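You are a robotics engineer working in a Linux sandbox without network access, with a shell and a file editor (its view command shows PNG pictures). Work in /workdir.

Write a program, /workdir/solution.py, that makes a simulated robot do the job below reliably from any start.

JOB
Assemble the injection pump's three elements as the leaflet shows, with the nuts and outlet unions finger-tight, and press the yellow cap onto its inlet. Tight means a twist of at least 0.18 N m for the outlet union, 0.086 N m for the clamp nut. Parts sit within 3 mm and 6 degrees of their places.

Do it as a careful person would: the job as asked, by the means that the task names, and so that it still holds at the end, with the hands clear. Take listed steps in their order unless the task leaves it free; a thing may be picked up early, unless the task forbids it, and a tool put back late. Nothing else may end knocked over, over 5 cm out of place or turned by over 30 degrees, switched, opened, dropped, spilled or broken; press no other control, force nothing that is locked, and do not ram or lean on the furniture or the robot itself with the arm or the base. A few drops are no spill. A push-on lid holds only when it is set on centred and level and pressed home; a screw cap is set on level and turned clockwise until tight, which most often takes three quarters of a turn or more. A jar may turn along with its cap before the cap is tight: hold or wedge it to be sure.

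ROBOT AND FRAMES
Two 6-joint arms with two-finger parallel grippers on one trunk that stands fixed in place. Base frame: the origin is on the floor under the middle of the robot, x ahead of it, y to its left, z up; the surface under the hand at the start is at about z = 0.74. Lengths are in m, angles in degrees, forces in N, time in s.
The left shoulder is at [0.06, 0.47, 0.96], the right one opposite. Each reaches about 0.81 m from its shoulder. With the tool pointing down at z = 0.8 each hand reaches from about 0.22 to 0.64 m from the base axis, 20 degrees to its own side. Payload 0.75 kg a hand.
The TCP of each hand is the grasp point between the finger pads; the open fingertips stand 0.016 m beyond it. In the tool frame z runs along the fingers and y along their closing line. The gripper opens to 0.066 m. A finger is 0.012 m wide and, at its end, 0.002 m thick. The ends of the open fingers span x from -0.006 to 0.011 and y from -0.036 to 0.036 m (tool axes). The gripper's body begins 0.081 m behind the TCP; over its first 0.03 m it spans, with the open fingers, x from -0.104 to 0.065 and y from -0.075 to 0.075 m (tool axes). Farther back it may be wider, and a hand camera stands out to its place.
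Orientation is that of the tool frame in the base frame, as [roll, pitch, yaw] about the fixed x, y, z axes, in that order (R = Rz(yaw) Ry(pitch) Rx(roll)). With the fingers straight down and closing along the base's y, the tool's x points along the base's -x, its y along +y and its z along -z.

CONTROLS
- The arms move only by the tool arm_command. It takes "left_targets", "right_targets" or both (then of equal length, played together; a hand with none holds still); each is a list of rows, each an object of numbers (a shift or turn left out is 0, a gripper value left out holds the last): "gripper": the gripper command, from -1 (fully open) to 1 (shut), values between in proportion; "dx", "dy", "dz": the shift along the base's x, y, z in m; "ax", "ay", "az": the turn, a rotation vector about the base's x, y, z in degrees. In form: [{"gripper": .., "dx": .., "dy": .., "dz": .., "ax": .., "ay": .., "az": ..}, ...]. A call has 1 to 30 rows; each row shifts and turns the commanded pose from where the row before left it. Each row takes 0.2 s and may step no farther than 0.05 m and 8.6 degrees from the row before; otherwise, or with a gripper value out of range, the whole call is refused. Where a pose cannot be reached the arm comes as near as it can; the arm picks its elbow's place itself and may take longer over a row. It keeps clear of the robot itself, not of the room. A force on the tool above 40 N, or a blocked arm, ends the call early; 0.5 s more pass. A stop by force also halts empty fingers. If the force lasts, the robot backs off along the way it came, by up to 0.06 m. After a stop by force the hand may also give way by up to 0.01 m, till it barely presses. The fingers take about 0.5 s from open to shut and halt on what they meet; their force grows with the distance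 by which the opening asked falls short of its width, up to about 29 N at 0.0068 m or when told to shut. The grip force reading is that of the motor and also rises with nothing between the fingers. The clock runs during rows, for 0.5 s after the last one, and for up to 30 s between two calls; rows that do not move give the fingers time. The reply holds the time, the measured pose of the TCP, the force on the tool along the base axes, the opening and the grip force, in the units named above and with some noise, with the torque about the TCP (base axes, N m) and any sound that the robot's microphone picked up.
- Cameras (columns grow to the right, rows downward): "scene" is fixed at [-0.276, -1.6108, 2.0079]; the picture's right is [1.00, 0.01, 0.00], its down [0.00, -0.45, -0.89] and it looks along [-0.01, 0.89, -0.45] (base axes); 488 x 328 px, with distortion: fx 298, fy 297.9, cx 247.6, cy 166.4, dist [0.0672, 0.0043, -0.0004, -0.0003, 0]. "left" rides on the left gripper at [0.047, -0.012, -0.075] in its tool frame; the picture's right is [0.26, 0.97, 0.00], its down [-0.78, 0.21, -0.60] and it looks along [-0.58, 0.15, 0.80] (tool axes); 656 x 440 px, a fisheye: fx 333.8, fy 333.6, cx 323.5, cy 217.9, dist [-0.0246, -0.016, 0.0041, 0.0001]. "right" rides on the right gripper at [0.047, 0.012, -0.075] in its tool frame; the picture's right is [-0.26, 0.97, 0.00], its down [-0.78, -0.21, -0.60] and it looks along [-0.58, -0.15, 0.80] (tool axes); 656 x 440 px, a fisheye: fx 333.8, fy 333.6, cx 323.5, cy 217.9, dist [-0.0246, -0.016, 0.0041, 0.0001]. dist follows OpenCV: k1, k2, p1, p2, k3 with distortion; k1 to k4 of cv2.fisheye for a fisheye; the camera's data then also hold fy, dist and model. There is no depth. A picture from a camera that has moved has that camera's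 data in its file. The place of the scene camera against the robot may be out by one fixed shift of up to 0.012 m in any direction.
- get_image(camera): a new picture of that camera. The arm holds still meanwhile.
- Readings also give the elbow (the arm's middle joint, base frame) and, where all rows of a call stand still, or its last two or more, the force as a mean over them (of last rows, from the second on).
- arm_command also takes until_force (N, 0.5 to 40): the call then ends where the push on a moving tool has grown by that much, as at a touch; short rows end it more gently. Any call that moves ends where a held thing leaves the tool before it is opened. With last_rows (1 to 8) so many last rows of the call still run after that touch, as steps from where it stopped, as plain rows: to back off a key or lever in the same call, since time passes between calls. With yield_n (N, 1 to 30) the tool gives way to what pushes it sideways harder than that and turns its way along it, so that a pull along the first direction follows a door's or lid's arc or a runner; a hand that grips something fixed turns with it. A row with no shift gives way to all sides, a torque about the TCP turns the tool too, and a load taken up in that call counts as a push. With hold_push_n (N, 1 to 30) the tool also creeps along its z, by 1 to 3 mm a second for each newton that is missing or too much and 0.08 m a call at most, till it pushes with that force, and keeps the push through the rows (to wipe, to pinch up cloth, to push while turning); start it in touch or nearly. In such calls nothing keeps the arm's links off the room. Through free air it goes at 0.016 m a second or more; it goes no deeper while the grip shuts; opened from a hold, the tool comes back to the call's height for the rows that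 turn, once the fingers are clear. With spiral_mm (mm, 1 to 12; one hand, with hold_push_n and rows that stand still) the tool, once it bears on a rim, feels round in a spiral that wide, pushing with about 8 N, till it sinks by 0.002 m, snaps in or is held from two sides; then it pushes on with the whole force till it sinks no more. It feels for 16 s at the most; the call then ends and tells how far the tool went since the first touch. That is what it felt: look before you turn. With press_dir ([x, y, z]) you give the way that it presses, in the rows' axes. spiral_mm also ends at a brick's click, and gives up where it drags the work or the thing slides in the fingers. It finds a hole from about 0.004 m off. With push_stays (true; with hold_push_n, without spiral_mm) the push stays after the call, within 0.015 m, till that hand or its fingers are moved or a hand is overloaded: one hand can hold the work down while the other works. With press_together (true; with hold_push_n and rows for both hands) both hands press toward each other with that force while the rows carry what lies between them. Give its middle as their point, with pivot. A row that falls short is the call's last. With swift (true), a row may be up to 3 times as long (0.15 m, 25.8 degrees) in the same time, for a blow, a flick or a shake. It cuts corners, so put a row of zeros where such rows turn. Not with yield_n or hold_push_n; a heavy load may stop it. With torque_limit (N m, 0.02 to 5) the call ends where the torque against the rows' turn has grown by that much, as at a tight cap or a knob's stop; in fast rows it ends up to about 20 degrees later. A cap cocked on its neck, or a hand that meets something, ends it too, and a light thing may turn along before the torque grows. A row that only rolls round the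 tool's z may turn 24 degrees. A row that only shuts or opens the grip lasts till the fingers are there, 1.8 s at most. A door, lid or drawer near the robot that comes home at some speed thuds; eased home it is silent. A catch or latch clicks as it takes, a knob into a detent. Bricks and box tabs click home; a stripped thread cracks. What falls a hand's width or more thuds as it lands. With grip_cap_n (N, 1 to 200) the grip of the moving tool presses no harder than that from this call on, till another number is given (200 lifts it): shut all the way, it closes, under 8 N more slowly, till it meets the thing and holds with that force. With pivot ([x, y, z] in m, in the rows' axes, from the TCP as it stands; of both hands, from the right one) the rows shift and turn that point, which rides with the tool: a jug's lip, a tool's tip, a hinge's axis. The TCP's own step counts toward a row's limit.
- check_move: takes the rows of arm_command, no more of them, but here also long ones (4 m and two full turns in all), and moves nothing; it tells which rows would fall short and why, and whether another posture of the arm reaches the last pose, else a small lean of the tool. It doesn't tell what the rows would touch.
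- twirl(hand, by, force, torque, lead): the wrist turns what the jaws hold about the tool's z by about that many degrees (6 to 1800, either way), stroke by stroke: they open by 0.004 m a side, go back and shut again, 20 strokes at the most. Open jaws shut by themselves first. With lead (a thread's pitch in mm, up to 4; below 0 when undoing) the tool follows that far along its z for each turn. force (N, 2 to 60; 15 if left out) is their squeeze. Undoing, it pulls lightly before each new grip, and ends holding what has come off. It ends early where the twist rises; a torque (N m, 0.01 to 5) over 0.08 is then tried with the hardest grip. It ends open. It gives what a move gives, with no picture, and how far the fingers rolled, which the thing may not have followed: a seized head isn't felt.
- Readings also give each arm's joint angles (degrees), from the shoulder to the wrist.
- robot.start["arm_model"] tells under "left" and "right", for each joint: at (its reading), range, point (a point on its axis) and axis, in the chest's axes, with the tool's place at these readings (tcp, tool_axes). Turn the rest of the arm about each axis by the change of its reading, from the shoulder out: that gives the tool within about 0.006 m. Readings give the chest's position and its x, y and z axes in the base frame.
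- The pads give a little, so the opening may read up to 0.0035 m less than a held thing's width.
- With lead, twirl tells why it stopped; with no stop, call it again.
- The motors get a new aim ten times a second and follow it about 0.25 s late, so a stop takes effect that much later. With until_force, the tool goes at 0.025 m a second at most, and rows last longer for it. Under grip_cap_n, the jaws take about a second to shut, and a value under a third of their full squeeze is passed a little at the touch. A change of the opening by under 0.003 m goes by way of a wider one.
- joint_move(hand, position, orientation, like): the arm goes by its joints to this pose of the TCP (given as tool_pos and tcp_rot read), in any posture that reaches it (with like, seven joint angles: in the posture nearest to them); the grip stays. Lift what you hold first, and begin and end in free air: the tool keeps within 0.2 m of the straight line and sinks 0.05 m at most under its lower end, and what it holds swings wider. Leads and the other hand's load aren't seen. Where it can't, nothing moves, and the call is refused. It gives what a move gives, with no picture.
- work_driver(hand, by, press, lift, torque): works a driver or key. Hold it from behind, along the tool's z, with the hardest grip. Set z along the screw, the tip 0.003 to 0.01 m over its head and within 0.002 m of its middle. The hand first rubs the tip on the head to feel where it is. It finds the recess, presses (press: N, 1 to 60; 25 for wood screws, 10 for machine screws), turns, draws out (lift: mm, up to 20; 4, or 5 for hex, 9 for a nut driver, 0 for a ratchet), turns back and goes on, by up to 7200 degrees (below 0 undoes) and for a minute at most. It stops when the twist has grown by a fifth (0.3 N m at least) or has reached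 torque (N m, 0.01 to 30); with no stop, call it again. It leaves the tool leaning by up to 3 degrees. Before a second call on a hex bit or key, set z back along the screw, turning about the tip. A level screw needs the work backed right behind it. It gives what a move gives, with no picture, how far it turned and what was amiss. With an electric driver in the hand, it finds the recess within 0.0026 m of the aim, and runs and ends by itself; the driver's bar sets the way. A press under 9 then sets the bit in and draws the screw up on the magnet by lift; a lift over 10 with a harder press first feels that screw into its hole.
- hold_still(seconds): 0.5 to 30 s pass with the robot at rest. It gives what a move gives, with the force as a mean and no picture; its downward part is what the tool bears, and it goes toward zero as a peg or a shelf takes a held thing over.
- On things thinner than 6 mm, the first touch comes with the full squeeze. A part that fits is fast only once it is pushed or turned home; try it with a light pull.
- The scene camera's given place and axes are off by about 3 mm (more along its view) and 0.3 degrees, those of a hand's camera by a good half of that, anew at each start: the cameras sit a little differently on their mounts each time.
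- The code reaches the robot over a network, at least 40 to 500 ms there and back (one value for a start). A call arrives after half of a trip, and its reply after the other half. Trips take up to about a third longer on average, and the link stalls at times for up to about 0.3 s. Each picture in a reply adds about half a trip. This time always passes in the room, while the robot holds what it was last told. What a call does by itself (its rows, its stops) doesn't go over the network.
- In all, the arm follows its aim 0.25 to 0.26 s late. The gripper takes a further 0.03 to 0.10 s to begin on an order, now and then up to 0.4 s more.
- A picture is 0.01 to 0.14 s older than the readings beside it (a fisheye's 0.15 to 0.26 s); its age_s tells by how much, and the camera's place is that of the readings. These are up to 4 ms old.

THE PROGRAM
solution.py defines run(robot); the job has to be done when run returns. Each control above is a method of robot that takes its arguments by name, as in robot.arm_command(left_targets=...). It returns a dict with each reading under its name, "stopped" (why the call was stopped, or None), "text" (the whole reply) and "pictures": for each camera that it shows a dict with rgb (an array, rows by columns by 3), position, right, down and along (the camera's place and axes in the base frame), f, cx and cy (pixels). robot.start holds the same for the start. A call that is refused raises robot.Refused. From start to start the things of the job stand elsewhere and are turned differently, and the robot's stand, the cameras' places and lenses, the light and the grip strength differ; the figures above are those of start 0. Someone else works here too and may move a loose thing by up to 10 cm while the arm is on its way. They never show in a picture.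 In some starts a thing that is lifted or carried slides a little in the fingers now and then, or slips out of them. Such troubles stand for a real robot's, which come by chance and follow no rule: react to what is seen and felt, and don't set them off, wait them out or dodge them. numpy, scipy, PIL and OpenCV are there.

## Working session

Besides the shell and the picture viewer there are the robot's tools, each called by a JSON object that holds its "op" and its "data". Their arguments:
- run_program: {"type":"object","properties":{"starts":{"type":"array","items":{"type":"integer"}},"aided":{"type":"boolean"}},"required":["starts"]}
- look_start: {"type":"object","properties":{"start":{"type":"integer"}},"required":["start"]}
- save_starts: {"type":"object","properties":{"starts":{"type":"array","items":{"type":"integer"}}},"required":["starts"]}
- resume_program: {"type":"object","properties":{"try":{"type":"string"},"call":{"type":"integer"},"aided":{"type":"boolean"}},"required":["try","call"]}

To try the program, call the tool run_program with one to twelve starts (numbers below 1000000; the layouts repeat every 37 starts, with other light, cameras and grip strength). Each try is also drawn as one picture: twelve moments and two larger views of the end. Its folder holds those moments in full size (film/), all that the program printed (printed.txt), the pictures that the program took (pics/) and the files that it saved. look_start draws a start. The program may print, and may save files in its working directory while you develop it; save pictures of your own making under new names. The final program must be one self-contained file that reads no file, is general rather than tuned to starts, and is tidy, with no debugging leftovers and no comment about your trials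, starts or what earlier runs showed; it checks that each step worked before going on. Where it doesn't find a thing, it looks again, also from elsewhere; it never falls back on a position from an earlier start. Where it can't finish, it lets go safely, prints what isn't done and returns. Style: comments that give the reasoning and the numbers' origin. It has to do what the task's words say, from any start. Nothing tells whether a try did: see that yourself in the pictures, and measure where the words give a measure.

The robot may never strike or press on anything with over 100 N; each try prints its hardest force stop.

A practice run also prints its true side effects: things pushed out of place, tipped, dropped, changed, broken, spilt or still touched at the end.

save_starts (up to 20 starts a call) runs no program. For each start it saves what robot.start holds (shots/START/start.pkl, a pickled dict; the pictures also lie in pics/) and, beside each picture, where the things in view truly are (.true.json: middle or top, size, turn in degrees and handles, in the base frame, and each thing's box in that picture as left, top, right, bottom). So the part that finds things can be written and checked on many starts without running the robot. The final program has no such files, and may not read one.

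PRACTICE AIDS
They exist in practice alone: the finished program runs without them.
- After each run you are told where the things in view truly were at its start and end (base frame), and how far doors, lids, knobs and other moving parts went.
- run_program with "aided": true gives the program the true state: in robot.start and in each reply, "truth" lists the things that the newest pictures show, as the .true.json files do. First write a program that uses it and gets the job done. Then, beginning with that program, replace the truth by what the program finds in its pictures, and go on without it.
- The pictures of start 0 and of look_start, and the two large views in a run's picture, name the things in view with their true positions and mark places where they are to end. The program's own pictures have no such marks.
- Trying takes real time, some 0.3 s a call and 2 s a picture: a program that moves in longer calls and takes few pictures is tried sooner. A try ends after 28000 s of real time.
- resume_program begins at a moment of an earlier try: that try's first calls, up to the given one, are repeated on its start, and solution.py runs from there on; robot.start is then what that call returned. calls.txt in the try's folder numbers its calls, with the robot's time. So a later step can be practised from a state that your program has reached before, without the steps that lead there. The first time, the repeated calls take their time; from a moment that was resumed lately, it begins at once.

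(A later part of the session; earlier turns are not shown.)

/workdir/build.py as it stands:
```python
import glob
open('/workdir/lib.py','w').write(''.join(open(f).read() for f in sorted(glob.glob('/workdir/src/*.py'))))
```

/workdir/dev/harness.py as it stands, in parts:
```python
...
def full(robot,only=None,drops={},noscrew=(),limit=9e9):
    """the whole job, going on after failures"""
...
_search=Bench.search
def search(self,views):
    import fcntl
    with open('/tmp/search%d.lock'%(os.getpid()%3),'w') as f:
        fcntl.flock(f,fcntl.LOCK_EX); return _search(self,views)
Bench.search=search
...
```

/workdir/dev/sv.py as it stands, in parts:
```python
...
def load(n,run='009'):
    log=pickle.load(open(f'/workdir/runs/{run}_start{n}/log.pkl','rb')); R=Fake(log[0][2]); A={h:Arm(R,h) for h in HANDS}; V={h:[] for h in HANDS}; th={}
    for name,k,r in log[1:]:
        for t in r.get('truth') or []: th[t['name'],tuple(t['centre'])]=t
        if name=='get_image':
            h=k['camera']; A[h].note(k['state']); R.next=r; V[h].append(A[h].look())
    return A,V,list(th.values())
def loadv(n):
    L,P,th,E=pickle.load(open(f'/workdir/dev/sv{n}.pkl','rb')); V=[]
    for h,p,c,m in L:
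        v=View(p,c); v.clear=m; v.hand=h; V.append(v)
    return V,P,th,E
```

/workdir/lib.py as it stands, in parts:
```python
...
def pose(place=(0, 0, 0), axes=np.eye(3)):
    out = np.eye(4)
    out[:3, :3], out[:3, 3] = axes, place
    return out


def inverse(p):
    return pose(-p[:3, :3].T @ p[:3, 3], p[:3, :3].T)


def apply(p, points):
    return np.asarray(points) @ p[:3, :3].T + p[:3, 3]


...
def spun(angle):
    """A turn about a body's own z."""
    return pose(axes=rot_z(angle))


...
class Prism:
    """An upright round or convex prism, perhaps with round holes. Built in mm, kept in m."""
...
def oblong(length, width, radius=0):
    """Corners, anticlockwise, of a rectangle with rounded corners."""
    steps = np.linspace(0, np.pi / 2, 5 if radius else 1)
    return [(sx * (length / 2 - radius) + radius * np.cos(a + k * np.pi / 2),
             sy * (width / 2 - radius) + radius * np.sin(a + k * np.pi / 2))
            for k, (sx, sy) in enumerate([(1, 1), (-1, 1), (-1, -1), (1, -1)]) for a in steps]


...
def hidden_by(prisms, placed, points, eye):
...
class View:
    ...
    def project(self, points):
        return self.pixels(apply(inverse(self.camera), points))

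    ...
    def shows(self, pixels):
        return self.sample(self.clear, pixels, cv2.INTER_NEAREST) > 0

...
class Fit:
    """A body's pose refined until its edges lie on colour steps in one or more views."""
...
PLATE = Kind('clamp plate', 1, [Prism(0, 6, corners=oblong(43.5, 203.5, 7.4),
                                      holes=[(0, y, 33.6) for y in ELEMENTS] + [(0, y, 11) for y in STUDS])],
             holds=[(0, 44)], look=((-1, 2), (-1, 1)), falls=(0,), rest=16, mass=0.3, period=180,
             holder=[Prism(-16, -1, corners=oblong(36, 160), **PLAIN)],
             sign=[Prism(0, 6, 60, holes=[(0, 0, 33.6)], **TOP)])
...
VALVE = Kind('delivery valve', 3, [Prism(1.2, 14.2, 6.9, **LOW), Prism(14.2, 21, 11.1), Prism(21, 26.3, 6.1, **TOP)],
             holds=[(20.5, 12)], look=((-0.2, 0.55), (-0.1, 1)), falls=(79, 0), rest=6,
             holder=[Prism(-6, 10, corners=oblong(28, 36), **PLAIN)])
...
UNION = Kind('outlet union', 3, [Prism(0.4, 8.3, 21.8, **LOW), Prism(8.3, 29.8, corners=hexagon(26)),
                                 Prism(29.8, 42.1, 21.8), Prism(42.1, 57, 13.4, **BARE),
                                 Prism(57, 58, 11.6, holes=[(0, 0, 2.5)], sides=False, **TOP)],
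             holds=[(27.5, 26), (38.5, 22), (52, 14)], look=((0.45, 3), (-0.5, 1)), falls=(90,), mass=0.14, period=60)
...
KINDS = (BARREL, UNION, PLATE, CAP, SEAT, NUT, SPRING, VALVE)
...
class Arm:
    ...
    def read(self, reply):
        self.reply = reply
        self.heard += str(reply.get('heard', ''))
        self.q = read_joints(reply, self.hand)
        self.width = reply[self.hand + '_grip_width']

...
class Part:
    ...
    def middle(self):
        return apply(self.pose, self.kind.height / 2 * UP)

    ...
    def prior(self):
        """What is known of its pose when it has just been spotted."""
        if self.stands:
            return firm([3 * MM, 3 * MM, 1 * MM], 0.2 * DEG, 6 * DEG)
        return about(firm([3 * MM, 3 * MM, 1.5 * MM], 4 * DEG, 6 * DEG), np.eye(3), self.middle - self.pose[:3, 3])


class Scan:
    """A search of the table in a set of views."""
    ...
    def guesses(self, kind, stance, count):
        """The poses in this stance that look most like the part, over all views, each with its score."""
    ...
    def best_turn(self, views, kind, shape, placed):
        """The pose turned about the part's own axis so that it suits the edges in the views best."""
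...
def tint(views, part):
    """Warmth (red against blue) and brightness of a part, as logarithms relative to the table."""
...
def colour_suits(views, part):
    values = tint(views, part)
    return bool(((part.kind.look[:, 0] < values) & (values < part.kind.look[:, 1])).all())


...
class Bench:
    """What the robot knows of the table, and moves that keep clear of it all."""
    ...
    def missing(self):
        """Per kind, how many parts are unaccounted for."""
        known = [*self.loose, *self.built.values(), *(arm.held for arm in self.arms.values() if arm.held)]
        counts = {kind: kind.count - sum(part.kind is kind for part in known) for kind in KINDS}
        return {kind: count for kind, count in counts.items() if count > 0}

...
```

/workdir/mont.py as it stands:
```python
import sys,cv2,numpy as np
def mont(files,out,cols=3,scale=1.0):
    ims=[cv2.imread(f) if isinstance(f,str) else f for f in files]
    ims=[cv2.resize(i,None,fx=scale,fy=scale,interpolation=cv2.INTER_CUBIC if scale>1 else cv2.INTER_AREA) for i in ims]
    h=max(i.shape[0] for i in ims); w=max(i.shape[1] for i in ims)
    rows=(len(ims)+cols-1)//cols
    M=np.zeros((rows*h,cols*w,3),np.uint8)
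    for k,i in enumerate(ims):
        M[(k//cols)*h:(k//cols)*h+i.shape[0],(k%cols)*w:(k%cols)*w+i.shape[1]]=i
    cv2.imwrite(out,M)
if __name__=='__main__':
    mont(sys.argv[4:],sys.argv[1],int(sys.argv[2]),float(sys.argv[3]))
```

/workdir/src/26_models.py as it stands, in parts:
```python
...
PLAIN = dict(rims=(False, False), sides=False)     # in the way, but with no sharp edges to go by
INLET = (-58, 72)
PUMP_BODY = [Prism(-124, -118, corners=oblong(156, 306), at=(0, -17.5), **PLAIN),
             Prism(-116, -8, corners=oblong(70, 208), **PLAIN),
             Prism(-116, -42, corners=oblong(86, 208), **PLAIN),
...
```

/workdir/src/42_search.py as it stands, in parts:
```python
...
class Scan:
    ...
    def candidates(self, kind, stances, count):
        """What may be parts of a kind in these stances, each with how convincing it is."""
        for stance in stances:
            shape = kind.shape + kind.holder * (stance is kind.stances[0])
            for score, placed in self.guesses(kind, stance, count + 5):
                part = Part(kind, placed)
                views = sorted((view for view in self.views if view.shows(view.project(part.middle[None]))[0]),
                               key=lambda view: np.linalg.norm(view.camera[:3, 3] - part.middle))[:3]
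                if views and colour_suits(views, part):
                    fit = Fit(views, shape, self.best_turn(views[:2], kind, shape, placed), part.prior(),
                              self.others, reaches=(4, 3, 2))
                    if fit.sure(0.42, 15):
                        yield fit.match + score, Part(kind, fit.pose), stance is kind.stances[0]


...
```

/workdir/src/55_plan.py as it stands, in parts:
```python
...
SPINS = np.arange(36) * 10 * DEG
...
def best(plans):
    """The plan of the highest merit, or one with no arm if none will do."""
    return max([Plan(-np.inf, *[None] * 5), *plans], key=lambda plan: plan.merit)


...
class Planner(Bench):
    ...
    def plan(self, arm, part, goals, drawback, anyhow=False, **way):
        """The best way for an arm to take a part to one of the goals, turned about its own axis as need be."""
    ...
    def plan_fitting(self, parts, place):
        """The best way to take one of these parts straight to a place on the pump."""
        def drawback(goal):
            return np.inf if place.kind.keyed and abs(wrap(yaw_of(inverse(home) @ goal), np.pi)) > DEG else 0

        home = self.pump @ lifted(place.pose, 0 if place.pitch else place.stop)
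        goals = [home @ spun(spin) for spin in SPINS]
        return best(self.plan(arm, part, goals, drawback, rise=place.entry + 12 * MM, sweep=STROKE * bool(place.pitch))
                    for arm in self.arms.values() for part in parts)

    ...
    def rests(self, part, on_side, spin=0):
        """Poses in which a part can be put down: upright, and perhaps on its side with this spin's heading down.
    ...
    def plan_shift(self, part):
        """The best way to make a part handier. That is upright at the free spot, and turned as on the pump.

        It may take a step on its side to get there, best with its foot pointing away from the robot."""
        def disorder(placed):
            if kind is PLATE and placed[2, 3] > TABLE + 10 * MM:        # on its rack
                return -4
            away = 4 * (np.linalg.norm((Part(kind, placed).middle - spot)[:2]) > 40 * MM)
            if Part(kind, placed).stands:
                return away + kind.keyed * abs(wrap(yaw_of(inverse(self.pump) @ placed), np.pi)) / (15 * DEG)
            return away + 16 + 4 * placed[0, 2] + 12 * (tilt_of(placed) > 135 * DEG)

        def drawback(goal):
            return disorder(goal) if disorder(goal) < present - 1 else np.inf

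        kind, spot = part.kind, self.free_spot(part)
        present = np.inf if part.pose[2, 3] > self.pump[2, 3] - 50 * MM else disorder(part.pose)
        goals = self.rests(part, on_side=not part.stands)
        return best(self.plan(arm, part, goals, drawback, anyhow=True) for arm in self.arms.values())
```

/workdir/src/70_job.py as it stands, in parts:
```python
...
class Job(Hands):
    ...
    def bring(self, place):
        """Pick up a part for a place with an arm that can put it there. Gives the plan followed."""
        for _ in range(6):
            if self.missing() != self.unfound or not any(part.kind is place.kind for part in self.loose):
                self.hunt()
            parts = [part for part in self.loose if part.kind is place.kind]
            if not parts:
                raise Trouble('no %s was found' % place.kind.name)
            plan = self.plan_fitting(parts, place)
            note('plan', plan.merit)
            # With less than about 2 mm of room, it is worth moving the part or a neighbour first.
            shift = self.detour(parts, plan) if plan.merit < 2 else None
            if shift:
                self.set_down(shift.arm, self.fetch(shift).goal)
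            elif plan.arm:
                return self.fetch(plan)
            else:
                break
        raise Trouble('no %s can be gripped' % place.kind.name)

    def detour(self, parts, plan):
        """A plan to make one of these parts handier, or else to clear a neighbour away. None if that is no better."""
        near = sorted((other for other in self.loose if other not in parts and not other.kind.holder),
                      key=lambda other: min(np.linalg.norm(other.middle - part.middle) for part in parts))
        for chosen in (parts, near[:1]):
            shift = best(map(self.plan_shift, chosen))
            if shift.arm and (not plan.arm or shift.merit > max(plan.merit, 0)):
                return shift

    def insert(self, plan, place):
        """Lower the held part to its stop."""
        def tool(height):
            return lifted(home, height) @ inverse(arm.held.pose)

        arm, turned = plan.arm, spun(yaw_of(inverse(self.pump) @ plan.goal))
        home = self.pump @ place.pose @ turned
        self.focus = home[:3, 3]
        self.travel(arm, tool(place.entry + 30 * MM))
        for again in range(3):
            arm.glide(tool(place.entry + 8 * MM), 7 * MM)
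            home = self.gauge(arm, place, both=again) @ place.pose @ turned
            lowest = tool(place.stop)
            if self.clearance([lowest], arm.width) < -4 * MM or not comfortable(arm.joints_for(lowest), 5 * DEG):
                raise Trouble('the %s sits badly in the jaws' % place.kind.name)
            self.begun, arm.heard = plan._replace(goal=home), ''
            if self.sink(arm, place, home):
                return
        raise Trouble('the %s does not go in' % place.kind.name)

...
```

```bash
kill -- -$(cat /tmp/bash_jobs.1000/3db7d1117b73/pid) 2>/dev/null; pkill -f mock.py; cat /tmp/b.txt; cd /workdir/dev; python3 -m cProfile -s cumtime mock.py 3 2>&1 | head -50 | cut -c1-150
```

```text
# 3 [] lbar:9.8/45 | lbar:10.9/35 | lbar:11.2/25 | rpla:2.2/50 | rnut:9.1/35 | rnut:12.5/10 lnut:11.5/20 | lsea:9.6/45 | lsea:10.3/35 | lsea:11.2/25 |
         23510337 function calls (23495057 primitive calls) in 66.252 seconds

   Ordered by: cumulative time

   ncalls  tottime  percall  cumtime  percall filename:lineno(function)
    379/1    0.004    0.000   66.279   66.279 {built-in method builtins.exec}
        1    0.000    0.000   66.279   66.279 mock.py:1(<module>)
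       19    0.000    0.000   65.621    3.454 lib.py:1830(mount)
       19    0.000    0.000   65.621    3.454 lib.py:1794(attempt)
       19    0.001    0.000   56.924    2.996 lib.py:1693(bring)
   103/23    0.002    0.000   53.493    2.326 lib.py:1324(best)
       78    0.865    0.011   53.372    0.684 lib.py:1388(plan)
    50100    0.598    0.000   46.404    0.001 lib.py:1371(rate)
    11144   15.690    0.001   32.956    0.003 lib.py:1110(room)
    10991    0.240    0.000   32.767    0.003 lib.py:1366(clearance)
       21    0.002    0.000   26.816    1.277 lib.py:1401(plan_fitting)
       95    0.009    0.000   26.805    0.282 lib.py:1408(<genexpr>)
        2    0.000    0.000   26.688   13.344 lib.py:1713(detour)
        2    0.000    0.000   26.687   13.344 lib.py:1431(plan_shift)
        6    0.011    0.002   26.586    4.431 lib.py:1449(<genexpr>)
   104260    1.034    0.000   11.192    0.000 lib.py:677(joints_for)
  1175873    6.985    0.000    6.985    0.000 {method 'reduce' of 'numpy.ufunc' objects}
   997768    0.990    0.000    6.481    0.000 fromnumeric.py:2589(all)
  1076410    5.151    0.000    5.961    0.000 lib.py:58(apply)
   104938    3.130    0.000    5.671    0.000 lib.py:132(backward)
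  1013395    1.770    0.000    5.620    0.000 fromnumeric.py:89(_wrapreduction_any_all)
       19    0.000    0.000    5.125    0.270 harness.py:140(fasten)
       19    0.000    0.000    5.125    0.270 lib.py:1742(fasten)
   790502    1.796    0.000    4.655    0.000 lib.py:48(pose)
    83473    1.692    0.000    4.483    0.000 lib.py:112(chain)
      409    0.186    0.000    4.483    0.011 lib.py:752(play)
        5    0.010    0.002    4.473    0.895 lib.py:1638(run_down)
      229    0.001    0.000    4.256    0.019 harness.py:133(follow)
      229    0.002    0.000    4.256    0.019 lib.py:798(follow)
     5360    0.143    0.000    3.997    0.001 lib.py:682(statics)
    33827    0.041    0.000    3.932    0.000 lib.py:1443(drawback)
    67656    0.894    0.000    3.892    0.000 lib.py:1435(disorder)
    64320    0.302    0.000    3.825    0.000 lib.py:684(energy)
       52    0.011    0.000    3.722    0.072 lib.py:1189(travel)
       19    0.000    0.000    3.410    0.179 harness.py:130(insert)
       19    0.001    0.000    3.410    0.179 lib.py:1722(insert)
   251440    1.788    0.000    3.352    0.000 lib.py:54(inverse)
      366    0.066    0.000    3.338    0.009 lib.py:782(aims_for)
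   920656    2.390    0.000    3.269    0.000 _twodim_base_impl.py:176(eye)
       21    0.001    0.000    3.033    0.144 mock.py:35(fetch)
       21    0.003    0.000    3.032    0.144 lib.py:1484(fetch)
      133    0.002    0.000    2.646    0.020 lib.py:801(glide)
   113363    0.685    0.000    2.645    0.000 lib.py:62(nudge)
```

```bash
cd /workdir; python3 - <<'EOF'
def sub(p,a,b,n=1):
    s=open(p).read(); assert s.count(a)==n,(p,a,s.count(a)); open(p,'w').write(s.replace(a,b))
s=open('src/70_job.py').read()
i=s.index("    def detour("); j=s.index("    def insert(")
s=s[:i]+'''    def detour(self, parts, place, plan):
        """A plan to make one of these parts handier, or else to clear a neighbour away. None if neither helps."""
        def distance(other):
            return min(np.linalg.norm(other.middle - part.middle) for part in parts)

        shift = best(map(self.plan_shift, parts))
        if shift.arm and (not plan.arm or shift.merit > max(plan.merit, 0)):
            return shift
        for other in sorted((other for other in self.loose if other not in parts), key=distance)[:3]:
            self.loose.remove(other)
            without = best([self.plan_fitting(parts, place), *map(self.plan_shift, parts)])
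            self.loose.append(other)
            shift = self.plan_shift(other) if without.merit > plan.merit + 2 else best([])
            if shift.merit > max(plan.merit, 0):
                return shift

'''+s[j:]
s=s.replace("self.detour(parts, plan)","self.detour(parts, place, plan)")
open('src/70_job.py','w').write(s)
sub('src/55_plan.py',"        goals = self.rests(part, on_side=not part.stands)\n","        goals = self.rests(part, on_side=not part.stands) if present > 1 else []\n")
sub('src/55_plan.py',"""        goals = [home @ spun(spin) for spin in SPINS]
""","""        goals = [home @ spun(spin) for spin in (SPINS[::18] if place.kind is PLATE else SPINS)]
""")
EOF
python3 build.py; cat dev/sv.py dev/t32.py; cd dev; (timeout 500 python3 mock.py 4 > /tmp/a.txt & timeout 500 python3 mock.py 6 > /tmp/b.txt; wait); cat /tmp/a.txt /tmp/b.txt
```

```text
from dbg import *
class Fake:
    def __init__(s,start): s.start=start
    def get_image(s,camera): return s.next
def load(n,run='009'):
    log=pickle.load(open(f'/workdir/runs/{run}_start{n}/log.pkl','rb')); R=Fake(log[0][2]); A={h:Arm(R,h) for h in HANDS}; V={h:[] for h in HANDS}; th={}
    for name,k,r in log[1:]:
        for t in r.get('truth') or []: th[t['name'],tuple(t['centre'])]=t
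        if name=='get_image':
            h=k['camera']; A[h].note(k['state']); R.next=r; V[h].append(A[h].look())
    return A,V,list(th.values())
def loadv(n):
    L,P,th,E=pickle.load(open(f'/workdir/dev/sv{n}.pkl','rb')); V=[]
    for h,p,c,m in L:
        v=View(p,c); v.clear=m; v.hand=h; V.append(v)
    return V,P,th,E
import resource,time
from sv import *
print('base',resource.getrusage(0).ru_maxrss//1024)
for n in range(10):
    V,P,th,E=loadv(n); t=time.time(); S=Scan(V,P); F=[S.find(k,k.count) for k in KINDS]
    err=[min([np.linalg.norm(apply(inverse(P),p.pose[:3,3])[:2]+[0.565,0.03]-t_['centre'][:2]) for t_ in th if t_['name'].split()[-1]==p.kind.name.split()[-1]]) for f in F for p in f]
    print(n,len(V),[len(f) for f in F],'%.1f'%(max(err)*1000),'%.1fs'%(time.time()-t),resource.getrusage(0).ru_maxrss//1024); del S,V

# 4 [] lbar:9.8/45 | lbar:10.8/35 | lbar:11.0/30 | rpla:0.9/50 | rnut:9.1/35 | rnut:12.9/15 lnut:10.5/25 | lsea:9.2/45 | lsea:10.3/35 | lsea:10.8/30 | lval:6.6/45 | lval:7.8/35 | lval:9.0/25 | rspr:5.7/55 | rspr:9.5/50 | rspr:10.1/40 | runi:12.3/15 luni:3.5/35 | runi:9.7/45 | runi:12.2/15 luni:10.1/30 | lcap:12.9/15 | calls 701 98s

# 6 [] lbar:9.7/45 | lbar:10.6/35 | lbar:11.0/30 | rpla:1.5/50 | rnut:9.1/35 | rnut:11.4/5 lnut:10.5/25 | lsea:8.9/45 | lsea:10.0/35 | lsea:5.4/30 | lval:6.6/45 | lval:7.8/35 | lval:9.0/25 | rspr:6.4/55 | rspr:9.7/50 | rspr:10.1/40 | runi:12.5/15 luni:3.1/35 | runi:9.7/40 | runi:11.2/15 luni:10.1/30 | lcap:11.2/20 | calls 701 94s
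```

```bash
cd /workdir/dev; cat > t32.py <<'EOF'
import resource,time
from sv import *
import harness
class Z: start=pickle.load(open('/workdir/shots/0/start.pkl','rb'))
for n in map(int,sys.argv[1:]):
    V,P,th,E=loadv(n); t=time.time(); B=Bench(Z); B.calibration.pump=P; harness._search(B,V,False)
    err=[(min([np.linalg.norm(apply(inverse(P),p.pose[:3,3])[:2]+[0.565,0.03]-t_['centre'][:2]) for t_ in th if t_['name'].split()[-1]==p.kind.name.split()[-1]]+[9]),p.kind.name) for p in B.loose]
    print(n,len(V),len(B.loose),{k.name:c for k,c in B.missing().items()},[(round(e*1000),k) for e,k in err if e>0.005],'%.1fs'%(time.time()-t),resource.getrusage(0).ru_maxrss//1024,flush=True)
EOF
head -20 dbg.py; python3 - <<'EOF'
p='/workdir/dev/harness.py'
s=open(p).read()
s=s.replace("def search(self,views):","def search(self,*a,**k):").replace("return _search(self,views)","return _search(self,*a,**k)")
open(p,'w').write(s)
EOF
(python3 t32.py 0 1 2 3 4 > /tmp/a.txt 2>&1 & python3 t32.py 5 6 7 8 9 > /tmp/b.txt 2>&1; wait); cat /tmp/a.txt /tmp/b.txt
```

```text
import sys; sys.path[:0]=['/workdir','/workdir/dev']
from lib import *
from mont import mont
import pickle,glob
np.set_printoptions(precision=2,suppress=True,linewidth=170)
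U6=np.repeat([1000,1/DEG],3)
def given(p):
    R=np.array([p['right'],p['down'],p['along']]).T; U,_,V=np.linalg.svd(R); return pose(p['position'],U@V)
def mkview(h,p,st,cam,shift=np.zeros(3),margin=4):
    v=View(p,cam); M=inverse(forward(h,read_joints(st,h)))@given(p); M[:3,3]+=shift
    for hull in finger_hulls(st[h+'_grip_width']): v.cover(apply(inverse(M),hull),margin)
    return v
def overlay(v,bodies,k=2,crop=None,rot=True,gain=1,others=(),mask=True,pad=25):
    im=np.float32(v.rgb[:,:,::-1]); im=(255*(im/255)**(1/gain)).astype(np.uint8)
    pts=[edge_rows(v,pr,T,others)[1] for pr,T in bodies]
    if crop=='auto':
        a=np.vstack(pts) if sum(map(len,pts)) else np.array([[300,200.]]); lo=np.maximum(a.min(0)-pad,0).astype(int); hi=np.minimum(a.max(0)+pad,[656,440]).astype(int); crop=(*lo,*hi)
    x0,y0,x1,y1=crop or (0,0,656,440)
    o=cv2.resize(im[y0:y1,x0:x1],None,fx=k,fy=k,interpolation=cv2.INTER_CUBIC)
    if mask:
0 22 19 {} [] 13.4s 299
1 22 19 {} [] 14.5s 305
2 22 19 {} [] 14.5s 308
3 22 18 {'delivery valve': 1} [] 14.3s 308
4 22 19 {} [] 11.1s 308
5 22 19 {} [] 15.0s 316
6 22 19 {} [] 14.8s 316
7 22 19 {} [] 15.7s 316
8 22 18 {'outlet union': 1} [] 14.3s 316
9 22 19 {} [] 13.1s 316
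```

```bash
cd /workdir/dev; cat > t53.py <<'EOF'
from sv import *
import harness
class Z: start=pickle.load(open('/workdir/shots/0/start.pkl','rb'))
for n,K in ((3,VALVE),(8,UNION)):
    V,P,th,E=loadv(n); S=Scan(V,P)
    T=[np.array(t['centre']) for t in th if t['name'].split()[-1]==K.name.split()[-1]]; print(T)
    for st in K.stances[:1]:
      shape=K.shape+K.holder
      for score,placed in S.guesses(K,st,8):
        part=Part(K,placed)
        views = sorted((view for view in V if view.shows(view.project(part.middle[None]))[0]),key=lambda view: np.linalg.norm(view.camera[:3, 3] - part.middle))[:3]
        fit = Fit(views, shape, S.best_turn(views[:2], K, shape, placed), part.prior(),S.others, reaches=(4, 3, 2))
        q=apply(inverse(P),part.middle)+[0.565,0.03,0.863]
        print(n,K.name,'%.2f'%score,q*1000,'d %.0f'%min([np.linalg.norm(q[:2]-t[:2])*1000 for t in T]),np.array(tint(views,part)),colour_suits(views,part),'%.2f'%fit.match,fit.count)
EOF
python3 t53.py
```

```text
[array([0.49, 0.29, 0.76]), array([0.49, 0.35, 0.76]), array([0.49, 0.24, 0.76])]
3 delivery valve 0.13 [ 495.12 -218.67  758.83] d 456 [ 0.4  -0.55] False 0.47 108
3 delivery valve 0.11 [440.81 368.66 758.51] d 56 [0.24 0.05] True 0.51 88
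3 delivery valve 0.11 [495.84 356.33 758.53] d 3 [0.3  0.23] True 0.46 106
3 delivery valve 0.11 [493.71 238.83 758.59] d 2 [0.27 0.19] True 0.53 108
3 delivery valve 0.10 [ 650.59 -370.69  758.94] d 627 [ 0.28 -0.18] False 0.35 100
3 delivery valve 0.10 [ 490.27 -268.69  758.86] d 506 [ 0.46 -0.66] False 0.39 107
3 delivery valve 0.09 [545.91 336.49 758.55] d 54 [0.23 0.11] True 0.58 108
3 delivery valve 0.09 [ 495.39 -308.67  758.88] d 546 [ 0.48 -0.61] False 0.44 106
[array([ 0.59, -0.2 ,  0.77]), array([ 0.45, -0.14,  0.77]), array([ 0.58, -0.33,  0.77])]
8 outlet union 0.14 [ 585.6  -329.4   766.63] d 2 [0.65 0.15] True 0.55 416
8 outlet union 0.14 [ 597.36 -196.83  766.68] d 3 [0.62 0.12] True 0.41 424
8 outlet union 0.12 [ 452.04 -140.15  766.76] d 2 [ 0.7  -0.03] True 0.56 325
```

```bash
cd /workdir; sed -i 's/if fit.sure(0.42, 15):/if fit.sure(0.38, 15):/' src/42_search.py; python3 build.py; cd dev; cat > t54.py <<'EOF'
import resource,time
from sv import *
import harness
class Z: start=pickle.load(open('/workdir/shots/0/start.pkl','rb'))
V,P,th,E=loadv(1); B=Bench(Z); B.calibration.pump=P; harness._search(B,V,False); L=list(B.loose)
for v in V: v.truth=th
for K in KINDS:
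    B.loose=list(L); K.count+=1; t=time.time(); harness._search(B,V,True,0.85); K.count-=1
    print(K.name,'%.1fs'%(time.time()-t),resource.getrusage(0).ru_maxrss//1024,flush=True)
EOF
python3 t54.py | cut -c1-100 | awk '/candidate/{c++; if(c>3) next} !/candidate/{c=0} {print}'
```

```text
barrel 29.2s 299
outlet union 34.1s 300
clamp plate 4.1s 300
   candidate dust cap 0.62 [507.0 357.0 749.1] 88.63 T[42.0 93.2 0.0] y-95 t0 z-123
   candidate dust cap 0.60 [504.9 223.7 749.4] 85.82 T--
   candidate dust cap 0.58 [489.7 -317.7 749.4] 90.36 T--
dust cap 8.2s 301
   candidate valve seat 0.66 [499.9 -134.8 757.0] 0.0118 T--
   candidate valve seat 0.64 [502.0 150.3 756.1] 0.0053 T[-55.9 55.9 -4.0] y-110 t0 z-123
   candidate valve seat 0.60 [497.4 -132.2 757.3] 176.86 T--
valve seat 11.7s 302
   candidate clamp nut 1.06 [502.8 148.5 748.6] 179.03 T--
 found clamp nut 1.06 [502.8 148.5 748.6]
   candidate clamp nut 0.86 [622.9 147.4 751.2] 179.60 T--
   candidate clamp nut 0.79 [619.5 -134.2 751.2] 179.94 T--
   candidate clamp nut 0.74 [504.5 147.6 751.1] 0.0052 T--
clamp nut 9.2s 302
   candidate delivery spring 0.69 [497.7 -131.8 752.4] 91.99 T[-9.1 -55.9 3.7] y-84 t0 z-117
delivery spring 8.0s 302
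   candidate delivery valve 0.66 [724.4 87.4 745.6] 81.52 T--
   candidate delivery valve 0.65 [719.5 110.9 745.6] 78.64 T--
   candidate delivery valve 0.57 [729.5 65.1 745.6] 80.82 T--
delivery valve 9.8s 302
```

```bash
cd /workdir/dev; cat > t55.py <<'EOF'
from sv import *
V,P,th,E=loadv(1)
ims=[]
for spot in ([502.8,148.5,748],[622.9,147.4,748],[619.5,-134.2,748],[499.9,-134.8,748]):
    spot=np.array(spot)*MM; print(apply(inverse(P),spot)*1000)
    vs=sorted((v for v in V if v.shows(v.project(spot[None]))[0] and not hidden_by(PUMP_BODY,P,spot[None]+[0,0,0.005],v.camera[:3,3])[0]),key=lambda v:np.linalg.norm(v.camera[:3,3]-spot))[:3]
    for v in vs:
        c=v.project(spot[None])[0].astype(int); im=cv2.copyMakeBorder(v.rgb,60,60,60,60,cv2.BORDER_CONSTANT)[c[1]:c[1]+120,c[0]:c[0]+120]
        ims.append(cv2.resize(im[::-1,::-1,::-1],None,fx=2.5,fy=2.5,interpolation=cv2.INTER_CUBIC))
while len(ims)%4: ims.append(ims[0]*0)
cv2.imwrite('/workdir/pics/m1.png',np.vstack([np.hstack(ims[i:i+4]) for i in range(0,len(ims),4)]))
EOF
python3 t55.py
```

```text
[ -65.34  123.32 -116.11]
[  54.76  123.31 -116.13]
[  53.93 -158.31 -116.11]
[ -65.66 -160.   -116.09]
```

View /workdir/pics/m1.png

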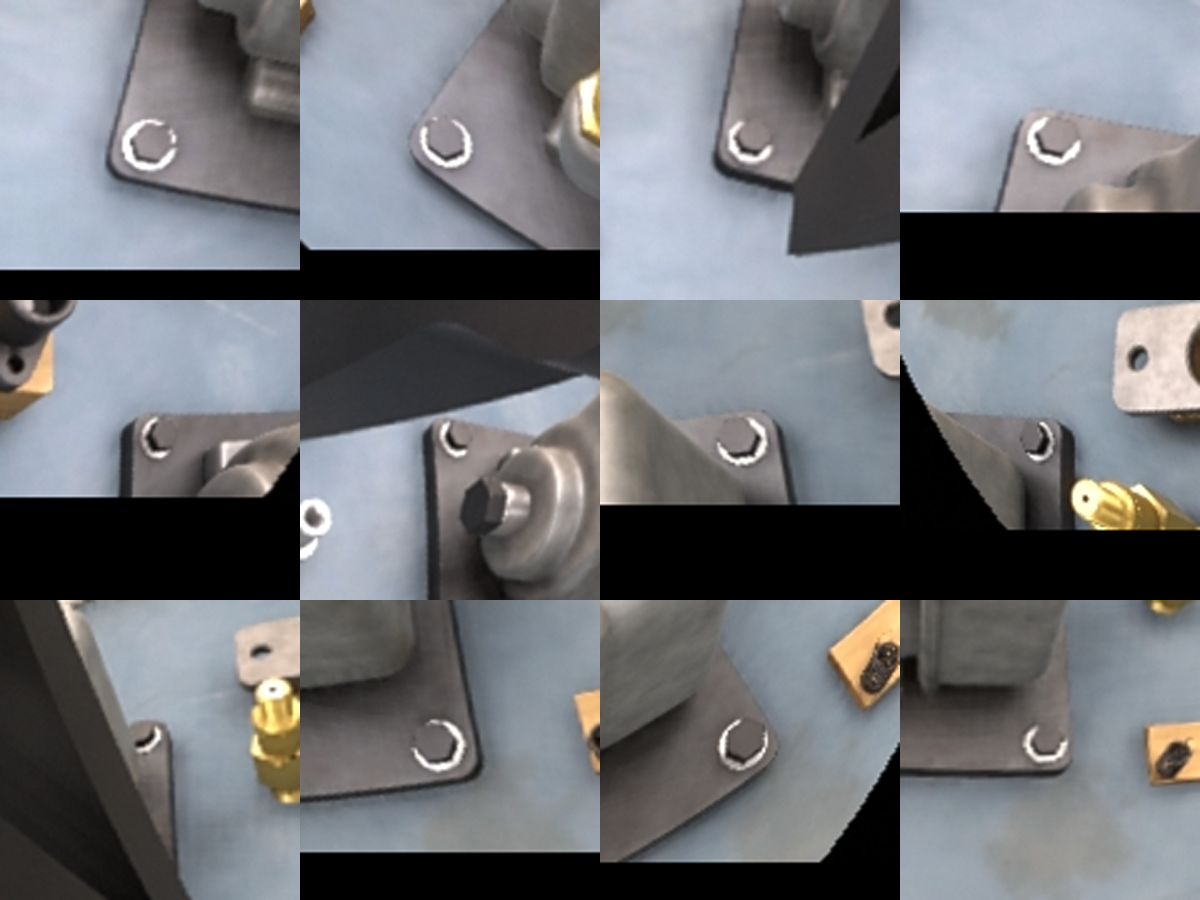

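```bash
cd /workdir; python3 - <<'EOF'
def sub(p,a,b,n=1):
    s=open(p).read(); assert s.count(a)==n,(p,a,s.count(a)); open(p,'w').write(s.replace(a,b))
sub('src/26_models.py',"""PUMP_BODY = [Prism(-124, -118, corners=oblong(156, 306), at=(0, -17.5), **PLAIN),
""","""PUMP_BODY = [Prism(-124, -118, corners=oblong(146, 306), at=(-5.5, -17.5), **PLAIN),
             *[Prism(-118, -111, 19, at=bolt, **PLAIN) for bolt in itertools.product((-65.5, 54.5), (-159, 123))],
""")
EOF
python3 build.py; cat > solution.py <<'EOF'
import sys; sys.path[:0]=['/workdir','/workdir/dev']
from harness import *
def run(robot):
    n=int(os.getcwd().split('start')[-1]); rs=np.random.RandomState(n); drops={}
    if n%2==0:
        idx=[rs.randint(0,3),rs.choice([4,5]),rs.choice([6,7,8,9,10,11]),rs.choice([12,13,14,18]),rs.choice([16,17])]+([3] if n%4==0 else [])
        drops={int(k):rs.uniform(0.1,0.8) for k in idx}
    full(robot,drops=drops,noscrew=(5,16,17) if n%2 else (4,5,15,16,17),limit=3000)
EOF
```

```text
(no output)
```

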